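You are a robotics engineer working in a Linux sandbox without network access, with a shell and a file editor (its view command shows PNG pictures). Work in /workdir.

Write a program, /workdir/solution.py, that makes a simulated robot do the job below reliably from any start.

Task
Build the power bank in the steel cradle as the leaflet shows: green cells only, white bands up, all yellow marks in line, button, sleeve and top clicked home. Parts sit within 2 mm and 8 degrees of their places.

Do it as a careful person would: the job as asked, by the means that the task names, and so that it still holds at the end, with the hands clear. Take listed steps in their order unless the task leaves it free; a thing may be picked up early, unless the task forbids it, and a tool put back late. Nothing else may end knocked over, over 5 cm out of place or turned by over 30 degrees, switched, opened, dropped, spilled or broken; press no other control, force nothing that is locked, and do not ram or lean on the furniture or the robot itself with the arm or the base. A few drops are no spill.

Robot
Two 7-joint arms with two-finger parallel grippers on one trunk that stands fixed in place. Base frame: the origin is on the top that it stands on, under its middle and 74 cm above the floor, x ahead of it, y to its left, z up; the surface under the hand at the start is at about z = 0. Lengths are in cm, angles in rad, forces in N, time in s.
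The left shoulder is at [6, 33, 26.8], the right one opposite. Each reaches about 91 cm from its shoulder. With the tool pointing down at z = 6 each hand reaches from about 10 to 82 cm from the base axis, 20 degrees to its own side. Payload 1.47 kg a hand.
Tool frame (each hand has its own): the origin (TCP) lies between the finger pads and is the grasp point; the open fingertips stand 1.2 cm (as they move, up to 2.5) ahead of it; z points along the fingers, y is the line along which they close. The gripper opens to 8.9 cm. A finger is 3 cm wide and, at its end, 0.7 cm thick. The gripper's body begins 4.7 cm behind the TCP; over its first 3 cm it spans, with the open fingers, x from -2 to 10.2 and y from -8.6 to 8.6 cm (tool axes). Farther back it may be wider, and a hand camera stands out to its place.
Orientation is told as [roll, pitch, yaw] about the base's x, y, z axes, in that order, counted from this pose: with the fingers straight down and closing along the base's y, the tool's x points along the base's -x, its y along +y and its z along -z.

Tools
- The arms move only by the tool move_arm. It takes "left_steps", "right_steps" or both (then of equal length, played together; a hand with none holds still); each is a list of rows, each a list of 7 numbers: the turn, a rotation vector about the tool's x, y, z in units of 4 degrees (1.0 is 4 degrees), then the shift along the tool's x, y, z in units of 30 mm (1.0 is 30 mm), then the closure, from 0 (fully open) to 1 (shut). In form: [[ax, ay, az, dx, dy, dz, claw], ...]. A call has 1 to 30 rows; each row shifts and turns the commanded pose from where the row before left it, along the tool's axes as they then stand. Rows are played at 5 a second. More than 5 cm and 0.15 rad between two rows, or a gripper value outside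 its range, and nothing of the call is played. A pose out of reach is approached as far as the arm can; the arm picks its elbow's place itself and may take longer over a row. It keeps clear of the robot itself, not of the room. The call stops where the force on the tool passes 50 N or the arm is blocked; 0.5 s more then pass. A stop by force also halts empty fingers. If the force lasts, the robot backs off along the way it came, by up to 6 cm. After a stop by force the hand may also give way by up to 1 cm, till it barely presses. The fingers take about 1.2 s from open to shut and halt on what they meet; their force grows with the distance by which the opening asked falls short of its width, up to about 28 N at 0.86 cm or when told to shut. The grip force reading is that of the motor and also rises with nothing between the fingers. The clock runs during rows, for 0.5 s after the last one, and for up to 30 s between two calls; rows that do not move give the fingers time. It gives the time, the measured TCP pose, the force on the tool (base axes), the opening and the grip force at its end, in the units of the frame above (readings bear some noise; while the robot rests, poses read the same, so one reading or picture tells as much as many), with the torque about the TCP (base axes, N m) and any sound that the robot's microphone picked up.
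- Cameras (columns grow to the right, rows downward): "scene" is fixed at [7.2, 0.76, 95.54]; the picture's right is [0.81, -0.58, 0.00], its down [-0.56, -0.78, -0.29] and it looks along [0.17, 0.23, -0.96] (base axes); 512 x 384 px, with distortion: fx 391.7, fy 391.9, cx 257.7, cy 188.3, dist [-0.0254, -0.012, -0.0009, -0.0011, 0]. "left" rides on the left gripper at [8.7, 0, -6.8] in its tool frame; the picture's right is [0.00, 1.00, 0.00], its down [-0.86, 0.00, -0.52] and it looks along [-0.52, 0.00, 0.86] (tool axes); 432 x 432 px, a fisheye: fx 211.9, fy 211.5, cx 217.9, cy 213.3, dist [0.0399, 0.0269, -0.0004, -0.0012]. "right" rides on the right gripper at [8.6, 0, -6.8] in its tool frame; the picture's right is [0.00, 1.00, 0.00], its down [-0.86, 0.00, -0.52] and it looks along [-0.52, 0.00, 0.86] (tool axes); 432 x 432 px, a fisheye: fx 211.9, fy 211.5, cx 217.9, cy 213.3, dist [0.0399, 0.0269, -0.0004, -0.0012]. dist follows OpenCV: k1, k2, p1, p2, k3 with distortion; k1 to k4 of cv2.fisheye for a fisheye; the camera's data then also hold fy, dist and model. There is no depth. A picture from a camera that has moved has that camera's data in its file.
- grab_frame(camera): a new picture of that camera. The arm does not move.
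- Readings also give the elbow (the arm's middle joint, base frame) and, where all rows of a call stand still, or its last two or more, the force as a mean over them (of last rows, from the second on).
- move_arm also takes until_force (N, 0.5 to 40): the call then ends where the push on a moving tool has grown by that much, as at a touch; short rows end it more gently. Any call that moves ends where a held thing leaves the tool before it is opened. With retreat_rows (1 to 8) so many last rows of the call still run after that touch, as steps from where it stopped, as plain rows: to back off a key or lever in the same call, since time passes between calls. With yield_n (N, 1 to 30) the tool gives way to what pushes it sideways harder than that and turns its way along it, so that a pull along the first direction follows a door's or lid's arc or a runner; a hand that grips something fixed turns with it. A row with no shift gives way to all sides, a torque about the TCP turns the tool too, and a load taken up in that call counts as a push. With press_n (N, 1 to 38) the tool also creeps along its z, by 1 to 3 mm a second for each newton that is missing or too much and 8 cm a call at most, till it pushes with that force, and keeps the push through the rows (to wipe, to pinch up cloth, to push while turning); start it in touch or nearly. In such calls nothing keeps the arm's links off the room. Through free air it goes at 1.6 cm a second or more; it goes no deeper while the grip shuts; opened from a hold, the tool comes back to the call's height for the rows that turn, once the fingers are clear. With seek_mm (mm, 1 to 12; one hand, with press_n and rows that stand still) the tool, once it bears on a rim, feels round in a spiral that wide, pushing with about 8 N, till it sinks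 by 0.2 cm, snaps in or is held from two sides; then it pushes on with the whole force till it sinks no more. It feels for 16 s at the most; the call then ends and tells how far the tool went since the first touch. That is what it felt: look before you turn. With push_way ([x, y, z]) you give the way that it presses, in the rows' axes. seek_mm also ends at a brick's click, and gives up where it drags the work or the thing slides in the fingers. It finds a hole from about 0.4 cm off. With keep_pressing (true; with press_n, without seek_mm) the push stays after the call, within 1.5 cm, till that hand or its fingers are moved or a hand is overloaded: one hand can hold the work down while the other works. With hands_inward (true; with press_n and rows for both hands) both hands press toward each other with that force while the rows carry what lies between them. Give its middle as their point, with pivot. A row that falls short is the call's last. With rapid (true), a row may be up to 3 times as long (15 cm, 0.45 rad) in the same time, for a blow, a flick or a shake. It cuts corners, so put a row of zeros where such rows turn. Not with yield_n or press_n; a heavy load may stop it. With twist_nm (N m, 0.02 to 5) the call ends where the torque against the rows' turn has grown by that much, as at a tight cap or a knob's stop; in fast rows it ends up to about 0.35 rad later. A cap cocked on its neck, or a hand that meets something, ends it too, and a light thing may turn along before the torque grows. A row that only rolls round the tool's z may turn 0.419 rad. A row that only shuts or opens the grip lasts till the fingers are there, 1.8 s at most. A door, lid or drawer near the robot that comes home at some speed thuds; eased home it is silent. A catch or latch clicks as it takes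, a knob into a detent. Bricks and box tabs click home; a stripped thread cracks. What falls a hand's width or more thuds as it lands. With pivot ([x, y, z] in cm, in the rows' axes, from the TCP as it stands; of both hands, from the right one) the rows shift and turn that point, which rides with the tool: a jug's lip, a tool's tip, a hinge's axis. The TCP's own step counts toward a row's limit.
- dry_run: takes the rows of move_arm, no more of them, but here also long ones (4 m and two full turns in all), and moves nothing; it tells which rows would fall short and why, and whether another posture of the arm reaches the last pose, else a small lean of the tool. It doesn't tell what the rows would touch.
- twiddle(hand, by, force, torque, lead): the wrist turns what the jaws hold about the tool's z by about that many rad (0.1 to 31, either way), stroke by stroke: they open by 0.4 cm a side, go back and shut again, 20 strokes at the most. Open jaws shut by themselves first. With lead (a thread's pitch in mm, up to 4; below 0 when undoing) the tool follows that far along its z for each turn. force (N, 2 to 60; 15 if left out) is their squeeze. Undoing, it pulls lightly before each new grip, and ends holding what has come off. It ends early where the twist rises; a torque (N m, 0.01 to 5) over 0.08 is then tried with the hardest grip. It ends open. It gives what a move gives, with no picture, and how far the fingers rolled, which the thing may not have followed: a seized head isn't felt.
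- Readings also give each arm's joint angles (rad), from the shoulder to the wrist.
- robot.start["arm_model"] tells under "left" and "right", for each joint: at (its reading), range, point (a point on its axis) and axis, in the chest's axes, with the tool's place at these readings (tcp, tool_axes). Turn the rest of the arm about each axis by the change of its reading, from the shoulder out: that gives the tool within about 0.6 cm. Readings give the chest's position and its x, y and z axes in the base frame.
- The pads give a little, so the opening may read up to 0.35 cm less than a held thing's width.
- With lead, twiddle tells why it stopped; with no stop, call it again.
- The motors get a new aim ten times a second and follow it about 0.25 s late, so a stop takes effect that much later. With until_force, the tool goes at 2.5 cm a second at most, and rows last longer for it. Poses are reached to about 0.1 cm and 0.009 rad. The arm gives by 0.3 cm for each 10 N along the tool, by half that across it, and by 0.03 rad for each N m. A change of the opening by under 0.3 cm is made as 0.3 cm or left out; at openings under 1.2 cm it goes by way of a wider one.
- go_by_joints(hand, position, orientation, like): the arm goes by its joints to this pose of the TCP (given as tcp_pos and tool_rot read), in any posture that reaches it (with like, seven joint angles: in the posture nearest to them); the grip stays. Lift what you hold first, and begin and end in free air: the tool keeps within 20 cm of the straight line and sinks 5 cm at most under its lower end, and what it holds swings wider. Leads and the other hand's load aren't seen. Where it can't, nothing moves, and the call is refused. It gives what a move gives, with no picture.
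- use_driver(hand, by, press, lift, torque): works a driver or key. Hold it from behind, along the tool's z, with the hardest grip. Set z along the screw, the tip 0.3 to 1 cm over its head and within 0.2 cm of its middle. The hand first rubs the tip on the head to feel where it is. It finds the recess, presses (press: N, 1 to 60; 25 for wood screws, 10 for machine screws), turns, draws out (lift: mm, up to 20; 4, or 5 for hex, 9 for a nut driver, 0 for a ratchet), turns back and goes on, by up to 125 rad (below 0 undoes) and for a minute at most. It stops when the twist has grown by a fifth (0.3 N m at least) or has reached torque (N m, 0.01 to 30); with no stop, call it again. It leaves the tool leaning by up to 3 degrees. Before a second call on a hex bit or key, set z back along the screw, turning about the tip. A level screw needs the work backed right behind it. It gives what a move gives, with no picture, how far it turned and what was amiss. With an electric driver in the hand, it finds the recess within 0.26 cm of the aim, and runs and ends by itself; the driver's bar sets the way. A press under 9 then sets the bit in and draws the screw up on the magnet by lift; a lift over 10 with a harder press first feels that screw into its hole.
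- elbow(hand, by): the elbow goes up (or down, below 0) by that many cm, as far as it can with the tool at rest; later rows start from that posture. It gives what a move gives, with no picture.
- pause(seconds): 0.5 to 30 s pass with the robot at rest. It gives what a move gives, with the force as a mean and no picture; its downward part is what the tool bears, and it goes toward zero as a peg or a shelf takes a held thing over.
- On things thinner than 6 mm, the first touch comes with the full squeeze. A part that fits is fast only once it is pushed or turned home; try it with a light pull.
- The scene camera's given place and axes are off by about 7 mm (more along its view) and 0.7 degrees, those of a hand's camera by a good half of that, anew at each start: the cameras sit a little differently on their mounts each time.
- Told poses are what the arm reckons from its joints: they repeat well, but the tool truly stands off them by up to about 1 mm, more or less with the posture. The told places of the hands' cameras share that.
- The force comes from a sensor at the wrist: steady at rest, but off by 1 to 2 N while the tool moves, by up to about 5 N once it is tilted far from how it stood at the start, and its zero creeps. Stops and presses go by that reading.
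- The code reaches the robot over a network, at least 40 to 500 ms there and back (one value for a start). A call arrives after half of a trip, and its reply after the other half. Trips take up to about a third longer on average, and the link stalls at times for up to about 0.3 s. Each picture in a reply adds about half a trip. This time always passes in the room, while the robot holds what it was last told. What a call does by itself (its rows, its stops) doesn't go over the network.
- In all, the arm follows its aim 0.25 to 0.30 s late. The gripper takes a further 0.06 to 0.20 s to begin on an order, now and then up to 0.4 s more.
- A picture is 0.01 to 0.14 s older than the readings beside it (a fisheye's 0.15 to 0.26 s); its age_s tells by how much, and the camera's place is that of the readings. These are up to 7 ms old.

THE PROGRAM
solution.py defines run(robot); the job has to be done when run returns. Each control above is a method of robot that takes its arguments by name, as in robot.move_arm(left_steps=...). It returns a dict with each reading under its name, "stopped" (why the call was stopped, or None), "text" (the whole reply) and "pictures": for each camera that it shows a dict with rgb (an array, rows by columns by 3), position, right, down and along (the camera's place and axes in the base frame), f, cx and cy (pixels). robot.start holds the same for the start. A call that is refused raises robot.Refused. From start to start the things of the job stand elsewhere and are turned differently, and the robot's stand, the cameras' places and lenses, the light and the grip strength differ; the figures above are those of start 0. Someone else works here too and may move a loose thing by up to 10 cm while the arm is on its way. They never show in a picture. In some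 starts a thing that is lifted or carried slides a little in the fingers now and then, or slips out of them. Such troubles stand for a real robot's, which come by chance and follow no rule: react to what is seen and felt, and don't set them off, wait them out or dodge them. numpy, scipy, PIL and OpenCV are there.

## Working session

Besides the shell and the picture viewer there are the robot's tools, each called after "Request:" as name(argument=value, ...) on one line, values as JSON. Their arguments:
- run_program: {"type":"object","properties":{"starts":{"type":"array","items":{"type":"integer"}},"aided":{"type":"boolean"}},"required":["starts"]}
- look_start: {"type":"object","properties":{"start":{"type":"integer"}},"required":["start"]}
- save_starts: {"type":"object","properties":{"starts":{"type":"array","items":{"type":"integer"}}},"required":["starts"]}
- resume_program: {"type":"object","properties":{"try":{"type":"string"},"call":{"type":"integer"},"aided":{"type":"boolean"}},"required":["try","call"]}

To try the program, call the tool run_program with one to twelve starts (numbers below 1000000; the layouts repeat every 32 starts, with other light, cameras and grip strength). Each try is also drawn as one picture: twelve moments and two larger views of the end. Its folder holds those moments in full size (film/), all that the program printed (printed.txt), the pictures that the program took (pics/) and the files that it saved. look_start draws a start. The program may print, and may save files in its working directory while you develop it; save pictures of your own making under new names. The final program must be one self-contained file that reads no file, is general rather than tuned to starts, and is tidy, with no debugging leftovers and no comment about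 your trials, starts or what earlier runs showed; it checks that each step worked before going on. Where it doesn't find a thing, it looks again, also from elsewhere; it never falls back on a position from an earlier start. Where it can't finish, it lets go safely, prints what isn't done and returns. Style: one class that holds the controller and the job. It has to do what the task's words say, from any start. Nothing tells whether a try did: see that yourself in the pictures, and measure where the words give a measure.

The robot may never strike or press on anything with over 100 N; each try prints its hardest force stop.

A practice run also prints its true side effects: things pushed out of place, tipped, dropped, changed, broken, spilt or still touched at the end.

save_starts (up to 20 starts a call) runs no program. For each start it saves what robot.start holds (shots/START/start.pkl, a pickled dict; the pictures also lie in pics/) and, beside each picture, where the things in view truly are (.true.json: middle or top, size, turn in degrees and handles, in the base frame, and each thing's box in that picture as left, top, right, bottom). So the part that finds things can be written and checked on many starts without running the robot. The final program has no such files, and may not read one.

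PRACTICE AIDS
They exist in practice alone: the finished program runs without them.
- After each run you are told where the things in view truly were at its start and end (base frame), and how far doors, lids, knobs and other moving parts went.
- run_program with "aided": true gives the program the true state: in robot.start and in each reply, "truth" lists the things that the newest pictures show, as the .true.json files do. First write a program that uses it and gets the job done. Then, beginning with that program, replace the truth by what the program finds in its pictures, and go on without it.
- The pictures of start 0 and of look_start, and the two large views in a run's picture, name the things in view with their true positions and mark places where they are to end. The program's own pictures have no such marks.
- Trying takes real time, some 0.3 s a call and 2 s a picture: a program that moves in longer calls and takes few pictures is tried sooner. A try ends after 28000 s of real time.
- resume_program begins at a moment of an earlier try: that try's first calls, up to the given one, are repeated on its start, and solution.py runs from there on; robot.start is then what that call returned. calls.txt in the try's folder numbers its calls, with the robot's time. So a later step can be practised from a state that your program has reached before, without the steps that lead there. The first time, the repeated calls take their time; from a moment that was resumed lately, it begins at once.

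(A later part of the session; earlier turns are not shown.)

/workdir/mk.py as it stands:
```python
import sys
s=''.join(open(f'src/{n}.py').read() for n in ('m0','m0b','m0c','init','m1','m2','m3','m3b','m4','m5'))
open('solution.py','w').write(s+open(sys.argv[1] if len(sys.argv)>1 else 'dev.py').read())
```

```bash
cd /workdir && cat src/m5.py src/init.py dev.py final.py t_drop.py
```

```text
    # ------------------------------------------------------------------ moving a part elsewhere

    def free_spots(self, thing):
        """Places on the table that are seen to be free and are easy to reach, best first."""
        room = self.box_gaps(self.patches + UP, self.surroundings(0, ignore=[thing]))
        reaches = [np.linalg.norm(self.patches - arm.foot, axis=1) for arm in self.arms.values()]
        own = np.linalg.norm(self.patches - self.arms[self.hand].foot, axis=1)
        x, y, _ = apply(inverse(self.stack[0].pose), self.patches).T
        worth = (np.minimum(room, 8) - 0.4 * np.maximum(32 - np.min(reaches, axis=0), 0)
                 - 0.3 * np.maximum(own - 62, 0) - 0.3 * np.maximum(-14 - x, 0) - 0.3 * np.maximum(y - 6, 0)
                 - 0.08 * np.linalg.norm(self.patches - self.middle(thing), axis=1) - 5 * self.unseen)
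        worth[(room < 4) | (y < -28) | (y > 12) | (x > 15)] = -np.inf
        spots = []
        while len(spots) < 12 and np.isfinite(worth.max()):
            spots.append(self.patches[worth.argmax()])
            worth[np.linalg.norm(self.patches - spots[-1], axis=1) < 5] = -np.inf
        return spots

    def drop_height(self, tool, width):
        """How far above the table a part is to be let go for the gripper's body to stay clear."""
        body = self.hand_spheres(width + 1.4)[0]
        return max(0.0, 0.7 - (apply(tool, body[:, :3])[:, 2] - body[:, 3]).min())

    def putting_plans(self, thing, held, posture):
        """Ways down to free spots for a part so held, best first; held.stand is how it is to stand."""
        world = self.surroundings(held.width + 1.4, ignore=[thing])
        for spot in self.free_spots(thing):
            plans = []
            for yaw in np.arange(12) * np.pi / 6:
                part = self.resting(held.kind, flat_pose(0, 0, yaw) @ held.stand, spot)
                tool = part @ inverse(held.in_hand)
                tool = pose(self.drop_height(tool, held.width) * UP) @ tool
                height = max(self.headroom(tool, held.width, self.load_of(held)),
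                             self.headroom(tool, held.width + 1.4))
                plan = self.plan_way(self.way_down(tool, height), world, posture)
                if plan and plan.room > 0.5:
                    plan.tool = tool
                    plans.append(plan)
            yield from sorted(plans, key=lambda plan: plan.cost)[:2 if held.stand[2, 2] > 0.3 else 8]

    def prospect(self, thing, step):
        """The room, up to 1 cm, for the grip that a part would need next; -1 if there is none."""
        if thing.pose[2, 2] > 0.95:
            grips = self.with_either_hand(self.building_grip, thing, step)
        elif thing.pose[2, 2] > 0.3:  # let go, it tips over onto its foot
            return 1
        else:
            grips = filter(None, (self.plan_grip(thing, option.tool, option.width)
                                  for option in self.leaning_grips(thing)[:12] if option.turn))
        return max((min(grip.room, 1) for grip in grips), default=-1)

    def put_down(self, step):
        """Sets the held part down on a free spot from which it can be built in, if there is one."""
        held, plans = self.held, []
        for plan in self.putting_plans(held, held, self.joints()):
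            self.held = None
            plans.append((self.prospect(Record(kind=held.kind, pose=plan.tool @ held.in_hand), step), plan))
            self.held = held
            if plans[-1][0] == 1:
                break
        if not plans:
            lean = (held.stand @ inverse(held.in_hand))[2, 0]
            ease = held.in_hand[1, :3] * -0.08 * np.sign(lean)
            held.stand = held.stand @ pose(turn=ease)
            raise Setback(f"there is no free spot for the {held.kind.name}")
        plan = max(plans, key=lambda entry: entry[0])[1]
        self.go(plan)
        self.feel_down(pose(1.2 * UP) @ plan.tool, 0.8)
        self.feel_down(pose(-0.5 * UP) @ plan.tool, 0.15)
        held.pose, held.sightings, self.held = self.tool() @ held.in_hand, [], None
        self.sleeve_up = held.pose[:3, 2] if held.kind is SLEEVE else UP
        self.set_fingers(held.width + 1.4)
        self.call("pause", seconds=1.0)
        self.rise()
        self.tumbled.add(held.kind.name)
        self.lose(held, 4.0)
        self.look()

    def level_closings(self, thing):
        """Level directions along which the fingers could close on a part.

        Each comes with the part's width there, the point to aim at and how low the tips may go.
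        """
        kind, (x, y, z) = thing.kind, thing.pose[:3, :3].T
        aim = apply(thing.pose, np.add(kind.hold, 0.5 * UP) if z[2] > 0.95 else kind.middle)
        if kind.round and abs(z[2]) > 0.7:
            ways = [(spin(z, angle) @ x, kind.width, aim, 0) for angle in np.arange(12) * np.pi / 12]
        elif kind.round:
            ways = [(np.cross(z, UP) / np.linalg.norm(z[:2]), kind.width, aim, 0), (z, kind.height, aim, 0)]
        elif kind is BOARD and z[2] > 0.95:  # across the sockets, a finger has to stay above the switch
            ways = [(x, kind.width, aim, 0), (y, 1.5, aim + 0.4 * UP, 0.95)]
        elif kind is BOARD:
            ways = [(x, 3.8, aim, 0), (y, 3.8, aim, 0)]
        else:
            ways = [(x, kind.width, aim, 0), (y, kind.width, aim, 0), (z, kind.height, aim, 0)]
        slope = 0.5 if aim[2] > 4 else 0.3
        return [(side * way, *rest) for way, *rest in ways for side in (1, -1) if abs(way[2]) < slope]

    @staticmethod
    def righting_turns(thing, closing):
        """Turns about a closing direction after which a part, let go, ends up nearer to upright."""
        kind, up = thing.kind, thing.pose[:3, 2]
        if up[2] > 0.95 or abs(closing @ up) > 0.5:
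            return {0.0}
        needed = np.arctan2(np.cross(up, UP) @ closing, up[2])
        slender = kind.height / kind.width
        most = (2.09, 1.92) if slender < 0.6 else (np.pi / 2, 1.1) if slender < 1.4 else (np.pi / 2,)
        ways = (1, -1) if up[2] < -0.95 else (np.sign(needed),)
        return {0.0, *(way * min(abs(needed), turn) for turn in most for way in ways)}

    def leaning_grips(self, thing):
        """Grips that lean this way or that, each with a turn toward upright, best first."""
        grips, feet = [], [arm.foot[:2] for arm in self.arms.values()]
        for closing, width, aim, floor in self.level_closings(thing):
            down = np.cross(closing, np.cross(closing, UP)) / np.linalg.norm(closing[:2])
            straight = pose(aim, np.column_stack([np.cross(closing, down), closing, down]))
            shifts = (0, 1.4, -1.4) if abs(thing.pose[2, 2]) > 0.95 and width > 3.5 else (0,)
            pads = list(itertools.product((-1.5, 1.5), (-1 - width / 2, 1 + width / 2), [0.4]))
            for turn, lean, shift in itertools.product(self.righting_turns(thing, closing), LEANS, shifts):
                stand, found = pose(turn=closing * turn) @ pose(turn=thing.pose[:3, :3]), []
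                handy = (4 * abs(turn) - 0.4 * abs(shift) - floor
                         - max(0, -lean, -lean - turn) - 0.5 * max(0, lean, lean + turn))
                for beside in (0, 0.5, -0.5, 0.9, -0.9, 1.2, -1.2) if -0.9 < lean + turn < 1.33 else ():
                    tool = straight @ pose((shift, 0, 0), (0, lean, 0)) @ pose((beside, 0, 0))
                    put = self.resting(thing.kind, stand, (0, 0, 0)) @ inverse(thing.pose) @ tool
                    depth = min(0.8, *((T[2, 3] - 1.5 * abs(T[2, 0]) - 0.12 - floor) / -T[2, 2]
                                       for T in (tool, put)))
                    apart = np.linalg.norm(apply(tool, pads)[:, None, :2] - feet, axis=2).min()
                    if depth > 0.1:
                        found.append((handy - 0.6 * beside ** 2 - 1.5 * max(0, 9.5 - apart), depth, tool))
                if found:
                    worth, deepest, tool = max(found, key=lambda way: way[0] + 3 * min(way[1], 0.5))
                    for depth in {deepest, min(deepest, 0.2)}:
                        grip = inverse(thing.pose) @ tool @ pose((0, 0, depth - tip_ahead(width)))
                        grips.append(Record(worth=worth + 3 * min(depth, 0.5), tool=grip,
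                                            width=width, stand=stand, turn=turn))
        return sorted(grips, key=lambda grip: -grip.worth)

    def turning_grip(self, thing):
        """The best grip by which this hand can move a part to a free spot, nearer to upright."""
        grips, can_put = [], {}
        for option in self.leaning_grips(thing):
            if sum(grip.worth > option.worth - 0.2 for grip in grips) > 3:
                break
            put = self.resting(thing.kind, option.stand, (0, 0, 0)) @ option.tool
            way = round(put[2, 0], 1), round(put[2, 3] * 2)
            drop = self.drop_height(put, option.width)
            clear = drop <= (1.4 if abs(option.turn) > 1.8 else 0) and can_put.get(way, True)
            grip = clear and self.plan_grip(thing, option.tool, option.width)
            if not grip:
                continue
            grip.kind, grip.in_hand, grip.stand = thing.kind, inverse(option.tool), option.stand
            grip.worth = option.worth - drop - grip.cost / 4 - 1.5 * max(0, 1 - grip.room)
            if way not in can_put:
                can_put[way] = any(self.putting_plans(thing, grip, grip.plan.posture))
            if can_put[way]:
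                grips.append(grip)
        return max(grips, key=lambda grip: grip.worth, default=None)

    def pulling_grip(self, thing):
        """The best way for the shut fingertips to draw a low part out of a tight spot."""
        points = apply(thing.pose, thing.kind.hull)
        top, middle = points[:, 2].max(), self.middle(thing)
        if top > 2:
            return None
        ways = spin(UP, np.arange(16) * np.pi / 8)[:, :, 0]
        paths = middle + ways[:, None] * np.linspace(0, 5, 6)[:, None]
        gaps = self.box_gaps(paths, self.surroundings(0, ignore=[thing]))
        for arm in self.arms.values():
            gaps = np.minimum(gaps, np.linalg.norm(paths - arm.foot, axis=2) - 7)
        radius = np.linalg.norm(points - middle, axis=1).max()
        free = (gaps[:, 1:].min(1) > np.minimum(radius + 0.3, gaps[:, 0])) & (gaps[:, -1] > gaps[:, 0] + 1)
        free &= apply(inverse(self.stack[0].pose), paths[:, -1])[:, 1] > -32  # short of the table's edge
        face, grips = points[points[:, 2] > top - 0.05], []
        slants = [((0, lean, 0), (1.4 * np.sign(lean), 0)) for lean in np.radians((-35, -15, 15, 35, 55))]
        slants += [((lean, 0, 0), (0, -0.6 * np.sign(lean))) for lean in np.radians((-45, -30, 30, 45))]
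        for i in sorted(np.flatnonzero(free), key=lambda i: -gaps[i, -1]):
            spot = face.mean(0) + ways[i] * max(0, 0.3 * np.ptp(face @ ways[i]) - 0.4)
            for yaw, (turn, edge) in itertools.product(np.arange(12) * np.pi / 6, slants):
                tool = pose(spot) @ flat_pose(0, 0, yaw) @ pose(turn=TOOL_DOWN) @ pose(turn=turn)
                tool = inverse(thing.pose) @ tool @ pose((*edge, -tip_ahead(0)))
                grip = self.plan_grip(thing, tool, 0, 5 * ways[i])
                if grip:
                    grip.worth = -1.5 + 0.2 * gaps[i, -1] - grip.cost / 4 - 1.5 * max(0, 1 - grip.room)
                    grips.append(grip)
            if sum(grip.room > 0.5 for grip in grips) > 5:
                break
        return max(grips, key=lambda grip: grip.worth, default=None)

    def pull(self, thing, grip):
        """Draws a part over the table, pressing lightly on its top, and looks where it has gone."""
        goal = self.approach(thing, grip, 0)
        self.feel_down(pose(-0.8 * UP) @ goal, 0.15)
        rows = self.still(4) + self.rows(pose(grip.pull) @ self.tool(), 0.4)
        self.play(rows, press_n=8, push_way=(-self.tool()[2, :3]).tolist())
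        self.rise()
        self.lose(thing, 6.0)
        self.set_fingers(7.0)
        self.look()
CLEAR_HEIGHT = 8.5  # cm; above this the hand clears all loose parts
SELF_GAP = 3.3  # cm that the links keep from each other
ELBOW_GAP, WRIST_GAP = 4.0, 2.0  # cm that these keep from the room
FINGER_LEEWAY = 1.3  # cm by which the fingers may come nearer
LEAST_ROOM = -0.7  # cm of the safety margins that may be used up where there is no other way
FOREARM_ROLL = 2.62  # rad; beyond it the robot swings the elbow out by itself
LEANS = np.radians([*range(-40, 71, 10), -35, 65])
MOUNT_SPREAD = np.array([0.3, 0.3, 0.4, 0.006, 0.006, 0.006])
JOINT_WEIGHTS = np.array([1, 1, 1, 1, 0.7, 0.7, 0.35])


class PowerBankBuilder:
    """Drives the arms, keeps a model of the bench from the hand cameras and builds the power bank."""

    def __init__(self, robot):
        self.robot, self.state = robot, dict(robot.start)
        self.random = np.random.default_rng(0)
        self.hand, self.claw = "left", {"left": 0.0, "right": 0.0}
        self.arms = {hand: self.read_arm(hand) for hand in self.claw}
        self.mounts = {hand: np.eye(4) for hand in self.claw}
        self.views_taken, self.table_colour = {hand: 0 for hand in self.claw}, {}
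        self.fixtures, self.stack, self.loose, self.landmarks, self.held = [], [], [], [], None
        self.step, self.unchecked, self.clicked, self.shaken = STEPS[0], False, set(), False
        self.tumbled, self.sleeve_up = set(), UP
        self.failed_grips, self.misfits, self.strikes = [], [], 0
        self.last_view, self.lens, self.views = {}, {}, []
        self.patches, self.unseen = np.zeros((0, 3)), np.zeros(0)
        self.leaflet_scores = np.zeros((len(LEAFLET_LINES), len(LEAFLET_SHIFTS)))



NAMES={'steel cradle':'cradle','black cell shell':'shell','green cell':'cell','white contact cap':'cap','blue charge board':'board','orange button':'button','teal sleeve':'sleeve','black top cap':'top'}
class Dev(PowerBankBuilder):
    def __init__(self,robot):
        super().__init__(robot); self.log=[]; self.dumps=[]; self.truth=robot.start.get('truth',[]); self.ncall=0; self.npic=0
    def loc(self,p): return apply(inverse(self.stack[0].pose),p) if self.stack else np.array(p)
    def say(self,*a): print('[%d t%.0f p%d]'%(self.ncall,self.state['t'],self.npic),*a)
    def call(self,control,**a):
        try: r=super().call(control,**a)
        except self.robot.Refused as e:
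            self.log.append((control,a,None)); self.say('REFUSED',control,e,self.joints(),np.array(a.get('like',[]))); raise
        self.ncall+=1; self.log.append((control,a,r))
        if control=='grab_frame': self.truth=r.get('truth',[]); self.npic+=1
        ex=[l.split('; the commanded')[0][:170] for l in r['text'].split('\n') if not l.startswith(('left_','right_','t:','chest','left joints','truth','picture','head pan'))]
        ex=[e for e in ex if e and not e.startswith(('paused','forces'))]
        if control!='grab_frame' and (r.get('stopped') or 'heard' in r['text'] or 'press_n' in a):
            self.say('   ',control,{k:v for k,v in a.items() if k in('press_n','seek_mm')} or '','tcp',self.loc(self.tool()[:3,3]),'foot %.2f'%self.foot_height() if self.held else '','F',self.reading('ft_force'),'op',self.opening(),[e.replace('the force on the tool changed by as much as was asked','touch') for e in ex])
        return r
    def err(self,thing):
        c=[t for t in self.truth if NAMES.get(t['name'])==thing.kind.name]
        if not c: return ''
        m=apply(thing.pose,[0,0,c[0]['size'][2]/2] if c[0]['tilt']<30 else thing.kind.middle); t=min(c,key=lambda t:np.linalg.norm(m-t['centre']))
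        dy=np.degrees(wrap(yaw_of(thing.pose)-np.radians(t['yaw'])))
        if thing.kind.round: dy=0
        if thing.kind is SLEEVE: dy=(dy+45)%90-45
        return '%s err %s %.1f tilt %.0f/%d'%(thing.kind.name,self.loc(m)-self.loc(t['centre']),dy,np.degrees(np.arccos(np.clip(thing.pose[2,2],-1,1))),t['tilt'])
    def look_for(self,*a):
        t0=time.process_time(); r=super().look_for(*a)
        self.say('look_for',len(a[0]),r,self.loc(self.tool()[:3,3]),'lack',[k.name for k in self.lacking()],'n',len(self.loose),'cpu %.1f'%(time.process_time()-t0)); return r
    def lose(self,thing,*a): self.say('LOSE',thing.kind.name,self.loc(self.middle(thing)),len(thing.sightings),self.err(thing)); super().lose(thing,*a)
    def take(self,thing,grip):
        self.say('== take',self.hand,self.err(thing),self.loc(self.middle(thing)),'cost %.1f room %.1f tries %d'%(grip.cost,grip.room,grip.tries)); super().take(thing,grip)
    def pull(self,thing,grip):
        self.say('== pull',self.hand,self.err(thing),self.loc(self.middle(thing)),'cost %.1f room %.1f'%(grip.cost,grip.room),grip.pull); super().pull(thing,grip)
        self.say('  pulled',[(self.loc(t['centre']),t['tilt']) for t in self.truth if NAMES.get(t['name'])==thing.kind.name])
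    def gauge_held(self,view,spread):
        b=self.held.in_hand.copy(); r=super().gauge_held(view,spread); self.held.pose=self.tool()@self.held.in_hand
        self.say('  held s%.2f'%r,self.held.in_hand[:3,3]-b[:3,3],np.degrees(b[:3,:3]@turn_between(b,self.held.in_hand)),self.err(self.held)); return r
    def gauge_stack(self,view,step):
        self.dumps.append(dict(n=self.npic,hand=view.hand,mount=self.mounts[view.hand].copy(),step=[s is step for s in STEPS].index(True),stack=[(t.kind.name,t.pose.copy(),t.seat) for t in self.stack],others=[(t.kind.name,t.pose.copy()) for t in self.others(*self.stack)],robot=view.robot))
        b=self.seat_of(step); super().gauge_stack(view,step); g=next(t for t in self.stack if t.kind is step.on)
        self.say('  stack',self.loc(self.seat_of(step)[:3,3])[:2],'moved',(self.loc(self.seat_of(step)[:3,3])-self.loc(b[:3,3]))[:2],self.err(g))
    def shows_seated(self,view):
        t=self.stack[-1]; r=super().shows_seated(view); o=self.others(t)
        s=self.fit(view,[t],pose(self.middle(t)),[0.05,0.05,0.3,0.05,0.05,1e-4],o)
        self.say('  DONE',r,self.err(t),'sup %.2f'%s.support if s else None,s and s.change,'fill %.2f %.2f'%self.filled(view,t,o)); return r
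    def match_askew(self,views,kind,spot,seat):
        t0=time.process_time(); r=super().match_askew(views,kind,spot,seat)
        self.say('  askew',self.loc(spot),r and ('q %.2f'%r.quality,self.loc(self.middle(r)),self.err(r)),'cpu %.0f'%(time.process_time()-t0)); return r
    def add_to_build(self,step,turn): super().add_to_build(step,turn); self.say('  ADD',step.kind.name,step.seat[:2,3])
    def change_hands(self): super().change_hands(); self.say('HAND',self.hand)
    def turning_grip(self,thing):
        t0=time.process_time(); g=super().turning_grip(thing)
        if g:
            T=thing.pose@g.tool; P=g.stand@g.tool
            self.say('  turning',self.hand,self.err(thing),'lean %.0f -> %.0f'%(np.degrees(np.arcsin(T[2,0])),np.degrees(np.arcsin(P[2,0]))),'w',g.width,'worth %.1f room %.1f q5 %.1f'%(g.worth,g.room,g.plan.posture[4]),'cpu %.1f'%(time.process_time()-t0))
        else: self.say('  turning NONE',self.hand,self.err(thing),self.loc(self.middle(thing)),'cpu %.1f'%(time.process_time()-t0))
        return g
    def put_down(self,step):
        k=self.held.kind; super().put_down(step); self.say('  put down',self.loc(self.tool()[:3,3]),[(self.loc(t['centre']),t['tilt']) for t in self.truth if NAMES.get(t['name'])==k.name])
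    def route(self,a,b,w):
        t0=time.process_time(); p=super().route(a,b,w)
        if p is None or len(p)>2:
            T=self.tools_at(np.vstack([np.linspace(x,y,10) for x,y in zip(p,p[1:])])) if p else None
            self.say('  route',p and len(p),'zmax %.0f lean %.0f'%(T[:,2,3].max(),np.degrees(np.arccos(np.clip(-T[:,2,2],-1,1))).max()) if p else '','cpu %.1f'%(time.process_time()-t0))
        return p


def run(robot):
    global time
    import pickle,time,traceback
    np.set_printoptions(precision=2,suppress=True,linewidth=200)
    import sys; out=sys.stdout; sys.stdout=open('dev.txt','w',buffering=1)
    j=Dev(robot)
    try: j.build()
    except Exception: print(traceback.format_exc())
    j.say('END',len(j.stack),'cpu %.0f'%time.process_time(),'MB',__import__('resource').getrusage(0).ru_maxrss//1024,'mount',j.mounts['left'][:3,3])
    pickle.dump(j.dumps,open('dumps.pkl','wb')); pickle.dump((robot.start,j.log),open('log.pkl','wb')); sys.stdout.close(); sys.stdout=out
    print('stack',len(j.stack),'setbacks',open('dev.txt').read().count('Setback:'))


def run(robot):
    PowerBankBuilder(robot).build()

class Done(Exception): pass
class Drop(Dev):
    """drops parts over the build; the program itself has to recover"""
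    def __init__(s,robot):
        super().__init__(robot); s.n={}
        s.rng=np.random.default_rng(int(robot.start['pictures']['left']['rgb'].sum()))
        s.ks=set(s.rng.choice([0,0,1,3,4,5,5,6,6,7,8,8,9,9],3,replace=False).tolist()); s.say('SABOTAGE',s.ks)
    def install(s,step):
        k=[x is step for x in STEPS].index(True); s.n[k]=s.n.get(k,0)+1
        if k not in s.ks or s.n[k]>1: return super().install(step)
        plan=s.plan_seating(step,s.held,s.joints()); came=s.tool()[:3,3]; s.go(plan)
        s.feel_down(s.tool_at(step,plan.turn,plan.hover,s.held.in_hand))
        way=(came-s.tool()[:3,3])*(1,1,0); way/=np.linalg.norm(way)
        r=s.rng.choice([0,s.rng.uniform(.2,1.2),s.rng.uniform(1.2,4)],p=[.35,.45,.2])
        low=s.rng.uniform(0,plan.hover-max(step.rim,s.stack_top())-.4)*(r<1.2)
        s.line(pose(r*way-low*UP)@s.tool()); s.check_hold(); s.say('DROP',step.kind.name,'r %.1f'%r,'foot %.1f'%s.foot_height())
        s.set_fingers(s.held.width+1.4); s.call('pause',seconds=1.0); s.line(pose(3*UP)@s.tool())
        real=s.opening; s.opening=lambda hand=None:0.0
        try: s.check_hold()
        finally: del s.opening
    def locate(s,step):
        t=super().locate(step)
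        if s.shaken or t.perched: s.say('LOCATED',s.err(t),s.loc(s.middle(t)),'perched',t.perched)
        return t
Dev=Drop
```

```bash
cd /workdir && python3 mk.py && python3 chk.py 032 && cat at.py && cat rp.py | head -70 && grep -n "top" runs/032_start5038/printed.txt | head -40; ls runs/032_start5038 | head
```

```text
"""python3 at.py DIR x y z half_cm first last [maxdist]: crops of all pictures round a point"""
import sys,glob,json,numpy as np,cv2
d=sys.argv[1]; c=np.array(sys.argv[2:5],float); half=float(sys.argv[5]); a,b=int(sys.argv[6]),int(sys.argv[7]); md=float(sys.argv[8]) if len(sys.argv)>8 else 30
out=[]
for f in sorted(glob.glob(d+'/pics/*.json'),key=lambda f:int(f.split('/')[-1].split('_')[0])):
    n=int(f.split('/')[-1].split('_')[0])
    if f.endswith('true.json') or not a<=n<=b: continue
    j=json.load(open(f))
    if j.get('model')!='fisheye': continue
    R=np.array([j['right'],j['down'],j['along']]).T; q=R.T@(c-j['position'])
    if np.linalg.norm(q)>md or q[2]<0.55*np.linalg.norm(q): continue
    (u,v),=cv2.fisheye.projectPoints(q.reshape(1,1,3),np.zeros(3),np.zeros(3),np.array([[j['f'],0,j['cx']],[0,j['fy'],j['cy']],[0,0,1]]),np.array(j['dist']))[0][0]
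    h=int(half*j['f']/np.linalg.norm(q)); im=cv2.resize(cv2.getRectSubPix(cv2.imread(f[:-4]+'png'),(2*h,2*h),(u,v)),(160,160),interpolation=cv2.INTER_CUBIC)
    cv2.putText(im,str(n),(2,12),0,0.42,(0,255,255),1); out.append(im)
print(len(out)); 
if len(out)>40: out=[out[int(i)] for i in np.linspace(0,len(out)-1,40)]
out+=[0*out[0]]*(-len(out)%8)
cv2.imwrite('v/a.png',np.vstack([np.hstack(out[i:i+8]) for i in range(0,len(out),8)]))
import os; os.environ['OMP_NUM_THREADS']='1'; os.environ['OPENBLAS_NUM_THREADS']='1'
import pickle,time,sys,glob,importlib.util
import numpy as np,cv2
cv2.setNumThreads(1); np.set_printoptions(precision=2,suppress=True,linewidth=200)
def module(path='solution.py'):
    spec=importlib.util.spec_from_file_location('sol',path); m=importlib.util.module_from_spec(spec); sys.modules['sol']=m; spec.loader.exec_module(m); m.time=time; return m
class Stop(Exception): pass
class Fake:
    class Refused(Exception): pass
    def __init__(s,start,log,upto): s.start=start; s.log=log; s.i=0; s.upto=upto
    def __getattr__(s,name):
        def f(**a):
            if s.i>=min(s.upto,len(s.log)): raise Stop('end')
            c,b,r=s.log[s.i]
            if c!=name: raise Stop(f'diverged at {s.i}: {name} vs {c}')
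            s.i+=1
            if r is None: raise s.Refused("refused")
            return r
        return f
def logof(run): return pickle.load(open(glob.glob(f'runs/*{run}*/log.pkl')[-1],'rb'))
def replay(run,upto=9999,path='solution.py',quiet=True,hook=None):
    m=module(path); start,log=logof(run); j=m.Dev(Fake(start,log,upto))
    if quiet: j.say=lambda *a:None
    if hook: hook(m,j)
    try: j.build()
    except Stop as e: print('stop:',e)
    return m,j
def crop(rgb,uv,half=None,size=300,gamma=.7,dots=True):
    c=((uv.max(0)+uv.min(0))/2); h=half or np.ptp(uv,axis=0).max()/2+14; z=size/(2*h)
    M=np.array([[z,0,size/2-z*c[0]],[0,z,size/2-z*c[1]]],float)
    im=cv2.warpAffine((255*(np.clip(rgb,0,255)/255.)**gamma).astype(np.uint8),M,(size,size),flags=cv2.INTER_CUBIC)
    if dots:
        for p in uv@M[:,:2].T+M[:,2]: cv2.circle(im,(int(p[0]*8),int(p[1]*8)),8,(255,0,0),-1,shift=3)
    return im
def overlay(j,v,things,others=(),**k):
    P,a=j.shown_edges(v,things,others)
    if not len(P): P=np.array([j.middle(things[0])])
    return crop(v.rgb,j.project(v,P),**k)
def sheet(ims,n,name='v/a.png'):
    ims=ims+[ims[0]*0]*(-len(ims)%n); cv2.imwrite(name,np.vstack([np.hstack(ims[i:i+n]) for i in range(0,len(ims),n)])[...,::-1])
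def label(im,s): cv2.putText(im,s,(3,14),0,.45,(255,255,0),1); return im
2:Setback: the top slipped out of the fingers.
3:Setback: the top slipped out of the fingers.
4:Setback: the top slipped out of the fingers.
5:Setback: the top slipped out of the fingers.
6:Setback: no top is to be seen.
7:Setback: no top is to be seen.
8:Setback: no top is to be seen.
9:Setback: no top is to be seen.
10:Gave up: the top could not be put in. Not done: top.
calls.txt
film
film.png
pics
printed.txt
solution.py
```

View /workdir/v/chk0.png

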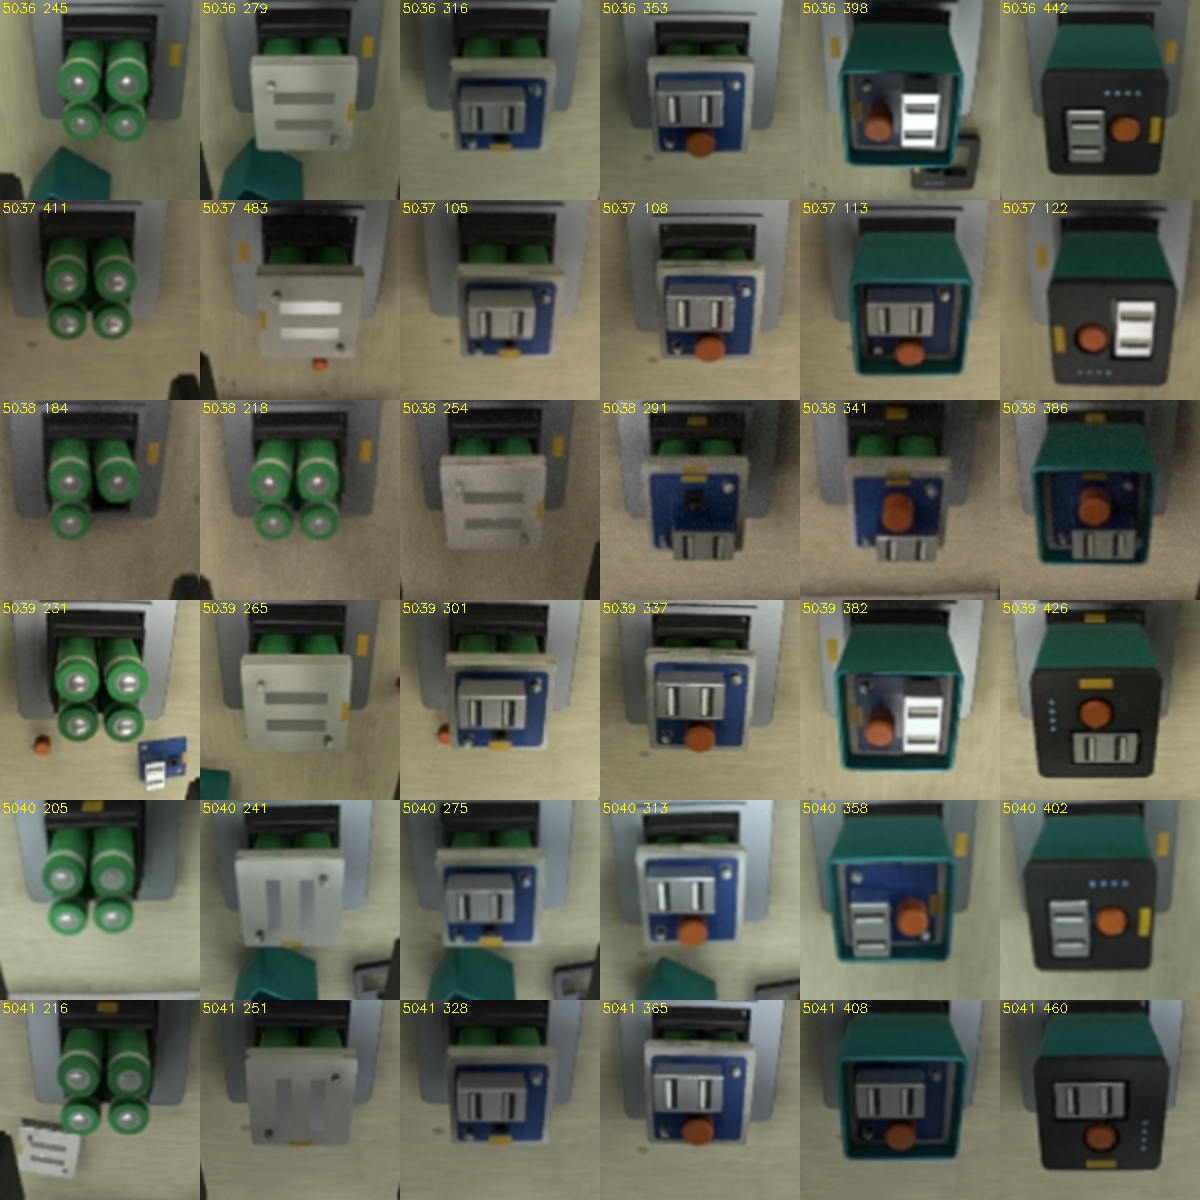

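View /workdir/v/chk1.png

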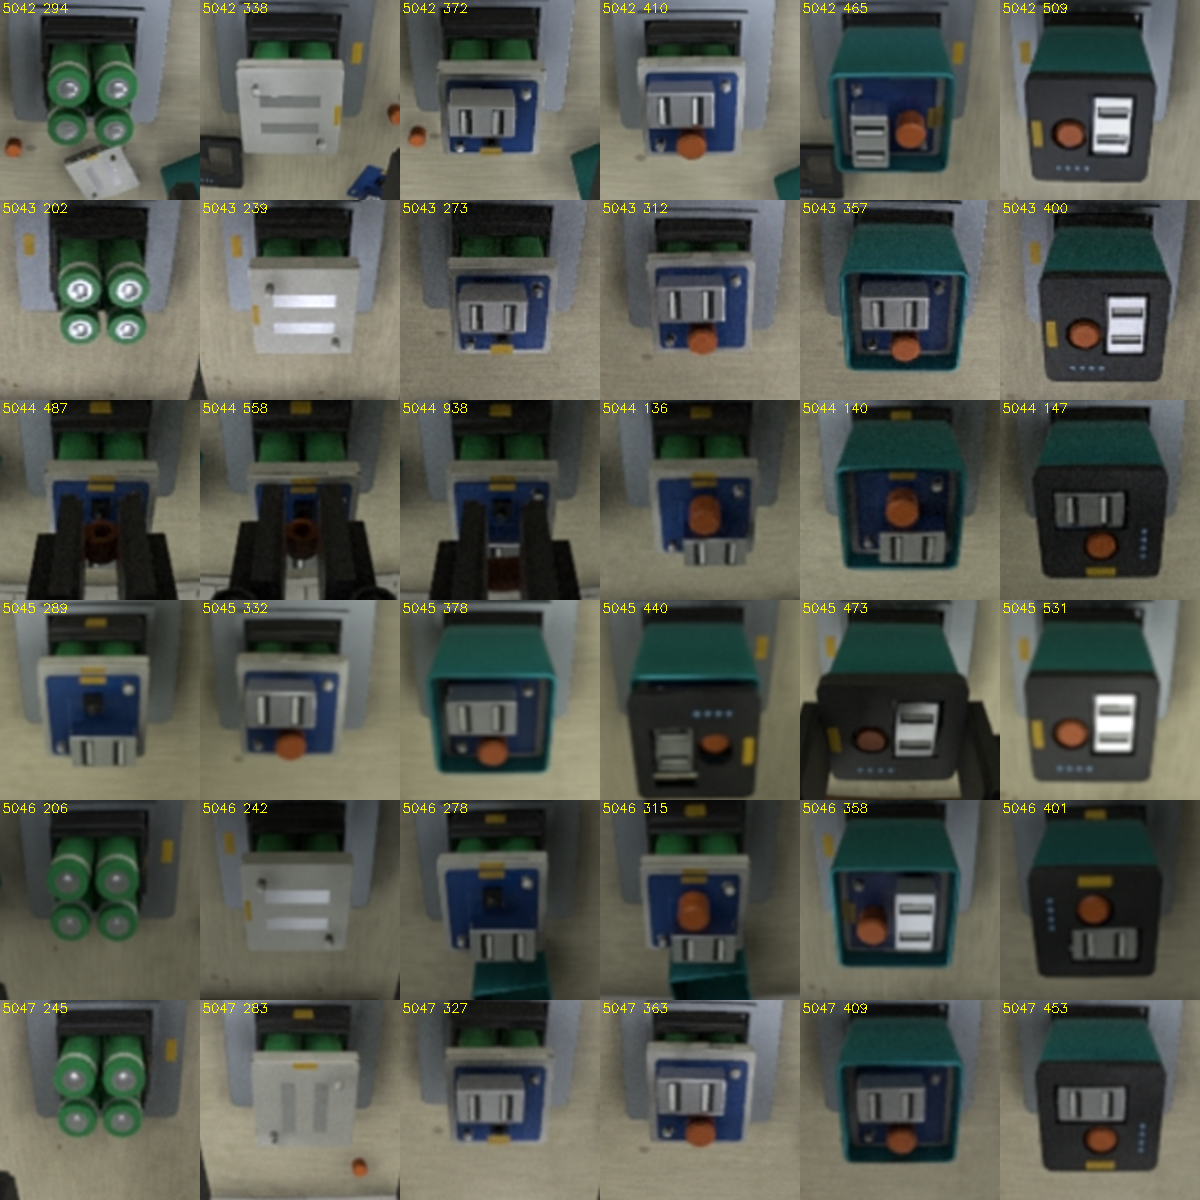

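```bash
cd /workdir && python3 at.py runs/032_start5038 40.7 31.4 2.5 4.5 520 800 32; cat src/m2.py | sed -n 1,170p
```

```text
31

    # ------------------------------------------------------------------ pictures

    def view_of(self, picture, hand):
        """A hand camera's picture, with what the fits need to know of it."""
        axes = np.transpose([picture["right"], picture["down"], picture["along"]])
        rgb = cv2.GaussianBlur(picture["rgb"].astype(np.float32), (0, 0), 0.7)
        robot = np.vstack([self.body_spheres("left"), self.body_spheres("right"),
                           *(beads(*capsule) for capsule in MAST_CAPSULES)])
        robot = robot[np.linalg.norm(robot[:, :3] - picture["position"], axis=1) > robot[:, 3] + 2]
        view = Record(hand=hand, rgb=rgb, size=np.array(rgb.shape[1::-1]), robot=robot,
                      lens=picture["dist"],
                      told=pose(picture["position"], Rotation.from_matrix(axes).as_matrix()),
                      focal=np.array([picture["f"], picture["fy"]]),
                      middle=np.array([picture["cx"], picture["cy"]]))
        gx, gy = cv2.Sobel(rgb, -1, 1, 0) / 8, cv2.Sobel(rgb, -1, 0, 1) / 8
        slopes = np.array([np.linalg.norm(gx * np.cos(a) + gy * np.sin(a), axis=2)
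                           for a in np.arange(8, dtype=np.float32) * np.float32(np.pi / 8)])
        usual = cv2.GaussianBlur(slopes.max(0), (0, 0), 2.5) + 2 * np.median(slopes.max(0))
        view.edges = np.clip((slopes - np.roll(slopes, 4, 0)) / usual, 0, 1).astype(np.float16)
        return view

    def camera(self, view):
        return view.told @ self.mounts[view.hand]

    def project(self, view, points):
        """Pixels of points given in the base frame."""
        local = apply(inverse(self.camera(view)), points)
        radius = np.linalg.norm(local[..., :2], axis=-1) + 1e-9
        angle = np.arctan2(radius, local[..., 2])
        bent = angle * np.polyval([*view.lens[::-1], 1], angle ** 2)
        return view.middle + view.focal * local[..., :2] * (bent / radius)[..., None]

    @staticmethod
    def sample(image, pixels):
        """An image's values between its pixels."""
        pixels = np.clip(pixels, 0, np.array(image.shape[1::-1]) - 1.001)
        x, y = np.moveaxis(pixels.astype(int), -1, 0)
        u, v = np.moveaxis(pixels % 1, -1, 0).reshape(2, *x.shape, *[1] * (image.ndim - 2))
        return ((1 - v) * ((1 - u) * image[y, x] + u * image[y, x + 1])
                + v * ((1 - u) * image[y + 1, x] + u * image[y + 1, x + 1]))

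    def in_sight(self, view, points, things, margin=-0.04):
        """Which points lie in the picture, hidden neither by the robot nor by those things."""
        eye, pixels = self.camera(view)[:3, 3], self.project(view, points)
        seen = ((pixels > 4) & (pixels < view.size - 5)).all(1)
        angles = (pixels - view.middle) / view.focal
        seen &= (np.linalg.norm(angles, axis=1) < 1.12) & (angles[:, 1] < 0.62)  # lens rim, palm
        ways, centres = points[seen] - eye, view.robot[:, :3] - eye
        dots, squares = ways @ centres.T, (ways ** 2).sum(1, keepdims=True)
        share = np.clip(dots / squares, 0, 1)
        gaps = (centres ** 2).sum(1) - 2 * share * dots + share ** 2 * squares
        clear = (gaps > (1.12 * view.robot[:, 3] + 0.06) ** 2).all(1)
        for thing in things:
            into = inverse(thing.pose)
            for solid in thing.kind.solids:
                outside = solid.normals @ apply(into, eye) - solid.limits - margin
                rates = ways @ (solid.normals @ into[:3, :3]).T + 1e-12
                enter = np.where(rates < 0, -outside / rates, 0).max(1)
                clear &= enter > np.where(rates > 0, -outside / rates, 1).min(1)
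        seen[seen] = clear
        return seen

    def edges_of(self, view, thing):
        """Points on a thing's edges as this view has them, and the way each edge runs."""
        eye, kind = apply(inverse(thing.pose), self.camera(view)[:3, 3]), thing.kind
        points, ways = [], []
        for shape in kind.shapes:
            for z in {shape.high, shape.low if shape.half[2] > 0.1 else shape.high}:
                points.append(np.insert(shape.outline, 2, z, axis=1))
                ways.append(np.insert(shape.along, 2, 0, axis=1))
            heights = np.arange(shape.low + 0.15, shape.high - 0.1, 0.25)
            bearing = np.angle((shape.ring - eye[:2]) @ [1, 1j] / ((shape.middle - eye) @ [1, 1j, 0]))
            if np.ptp(bearing) < 2.5:
                for side in shape.ring[[bearing.argmin(), bearing.argmax()]]:
                    points.append(np.c_[np.tile(side, (len(heights), 1)), heights])
                    ways.append(np.tile(UP, (len(heights), 1)))
        return apply(thing.pose, np.vstack(points)), np.vstack(ways) @ thing.pose[:3, :3].T

    def shown_edges(self, view, things, others):
        """The visible edge points of things, and the direction across each edge in the picture."""
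        points, ways = (np.vstack(x) for x in zip(*(self.edges_of(view, t) for t in things)))
        seen = self.in_sight(view, points, [*things, *others])
        points, ways = points[seen], ways[seen]
        across = (self.project(view, points + 0.01 * ways) - self.project(view, points))[:, ::-1]
        return points, across * [1, -1] / (np.linalg.norm(across, axis=1, keepdims=True) + 1e-12)

    def pixel_rates(self, view, points, frame):
        """How the pixels of points change as the points shift along and turn about a frame."""
        pixels, axes = self.project(view, points), frame[:3, :3].T
        moves = [*axes, *(np.cross(axis, points - frame[:3, 3]) for axis in axes)]
        return np.stack([self.project(view, points + 1e-4 * m) - pixels for m in moves], -1) / 1e-4

    def find_edges(self, view, pixels, across, reach):
        """How far across from each pixel the picture has an edge, and how clear that is (0..1)."""
        steps = np.arange(-4, 4.1, 0.5)
        spots = pixels[:, None] + steps[:, None] * across[:, None]
        along = across[:, None, ::-1] * [1, -1]
        profile = sum(self.sample(view.rgb, spots + k * along) for k in (-1.2, 0, 1.2)) / 3
        slope = np.linalg.norm(profile[:, 2:] - profile[:, :-2], axis=2)
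        before, at, after = slope[:, :-2], slope[:, 1:-1], slope[:, 2:]
        peaks = (at > before) & (at >= after) & (at > 0.3 * slope.max(1, keepdims=True))
        offsets = steps[2:-2] + 0.25 * (after - before) / np.maximum(2 * at - before - after, 1e-6)
        best = (peaks * at * np.exp(-0.5 * (offsets / reach) ** 2)).argmax(1)
        chosen = np.arange(len(pixels)), best
        found = peaks[chosen]
        return np.where(found, offsets[chosen], 0), found * np.clip(at[chosen] / 8 - 0.4, 0, 1)

    def fit(self, view, things, frame, spread, others=()):
        """Moves things as one, about a frame and within a spread, till their edges fit the view.

        Returns the move, the share of edge points that the picture bears out, and those points.
        """
        total, prior = np.zeros(6), np.diag(1 / np.square(spread))
        for reach in (2.0, 1.5, 1.0, 1.0, 0.8):
            move = frame @ pose(total[:3], total[3:]) @ inverse(frame)
            moved = [Record(kind=t.kind, pose=move @ t.pose) for t in things]
            points, across = self.shown_edges(view, moved, others)
            if len(points) < 10:
                return None
            pixels = self.project(view, points)
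            offsets, clear = self.find_edges(view, pixels, across, reach)
            rates = np.einsum("ni,nij->nj", across, self.pixel_rates(view, points, move @ frame))
            step, left = np.zeros(6), offsets
            for _ in range(3):
                weights = clear / (1 + (1.5 * left / reach) ** 2) ** 2
                normal = rates.T * weights @ rates
                step = np.linalg.solve(normal + prior, rates.T * weights @ offsets - prior @ total)
                left = offsets - rates @ step
            total += step
        move = frame @ pose(total[:3], total[3:]) @ inverse(frame)
        return Record(view=view, move=move, change=total, across=across, weights=weights,
                      pixels=pixels + offsets[:, None] * across, count=len(points),
                      points=apply(inverse(moved[0].pose), points),
                      support=np.mean(np.minimum(2 * clear, 1) * (np.abs(left) < 0.8)))

    def adjust(self, things):
        """Corrects the cameras' mounts and the things' places so that all sightings agree."""
        hands = list(self.mounts)
        size = 6 * len(hands) + 3 * len(things)
        for scale in (3.0, 1.5, 0.8, 0.6):
            normal, pull = 1e-3 * np.eye(size), np.zeros(size)
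            for i, mount in enumerate(self.mounts.values()):
                own = np.arange(6 * i, 6 * i + 6)
                normal[own, own] = 1 / MOUNT_SPREAD ** 2
                pull[own] = -np.r_[mount[:3, 3], turn_between(np.eye(4), mount)] / MOUNT_SPREAD ** 2
            for i, thing in enumerate(things):
                for seen in thing.sightings:
                    view, points = seen.view, apply(thing.pose, seen.points)
                    offsets = ((seen.pixels - self.project(view, points)) * seen.across).sum(1)
                    rates = np.concatenate([
                        -self.pixel_rates(view, points, self.camera(view)),
                        self.pixel_rates(view, points, pose(thing.pose[:3, 3]))[..., [0, 1, 5]]], 2)
                    rates = np.einsum("ni,nij->nj", seen.across, rates)
                    weights = seen.weights / (1 + (offsets / scale) ** 2) * min(1, 60 / seen.count)
                    own = np.r_[6 * hands.index(view.hand) + np.arange(6),
                                6 * len(hands) + 3 * i + np.arange(3)]
                    normal[np.ix_(own, own)] += rates.T * weights @ rates
                    pull[own] += rates.T * weights @ offsets
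            step = np.linalg.solve(normal, pull)
            for hand, change in zip(hands, step[:6 * len(hands)].reshape(-1, 6)):
                self.mounts[hand] = self.mounts[hand] @ pose(change[:3], change[3:])
            for thing, (x, y, yaw) in zip(things, step[6 * len(hands):].reshape(-1, 3)):
                turned = flat_pose(0, 0, yaw * (not thing.kind.round or thing.pose[2, 2] ** 2 < 0.5))
                thing.pose = pose(thing.pose[:3, 3] + (x, y, 0), (turned @ thing.pose)[:3, :3])
```

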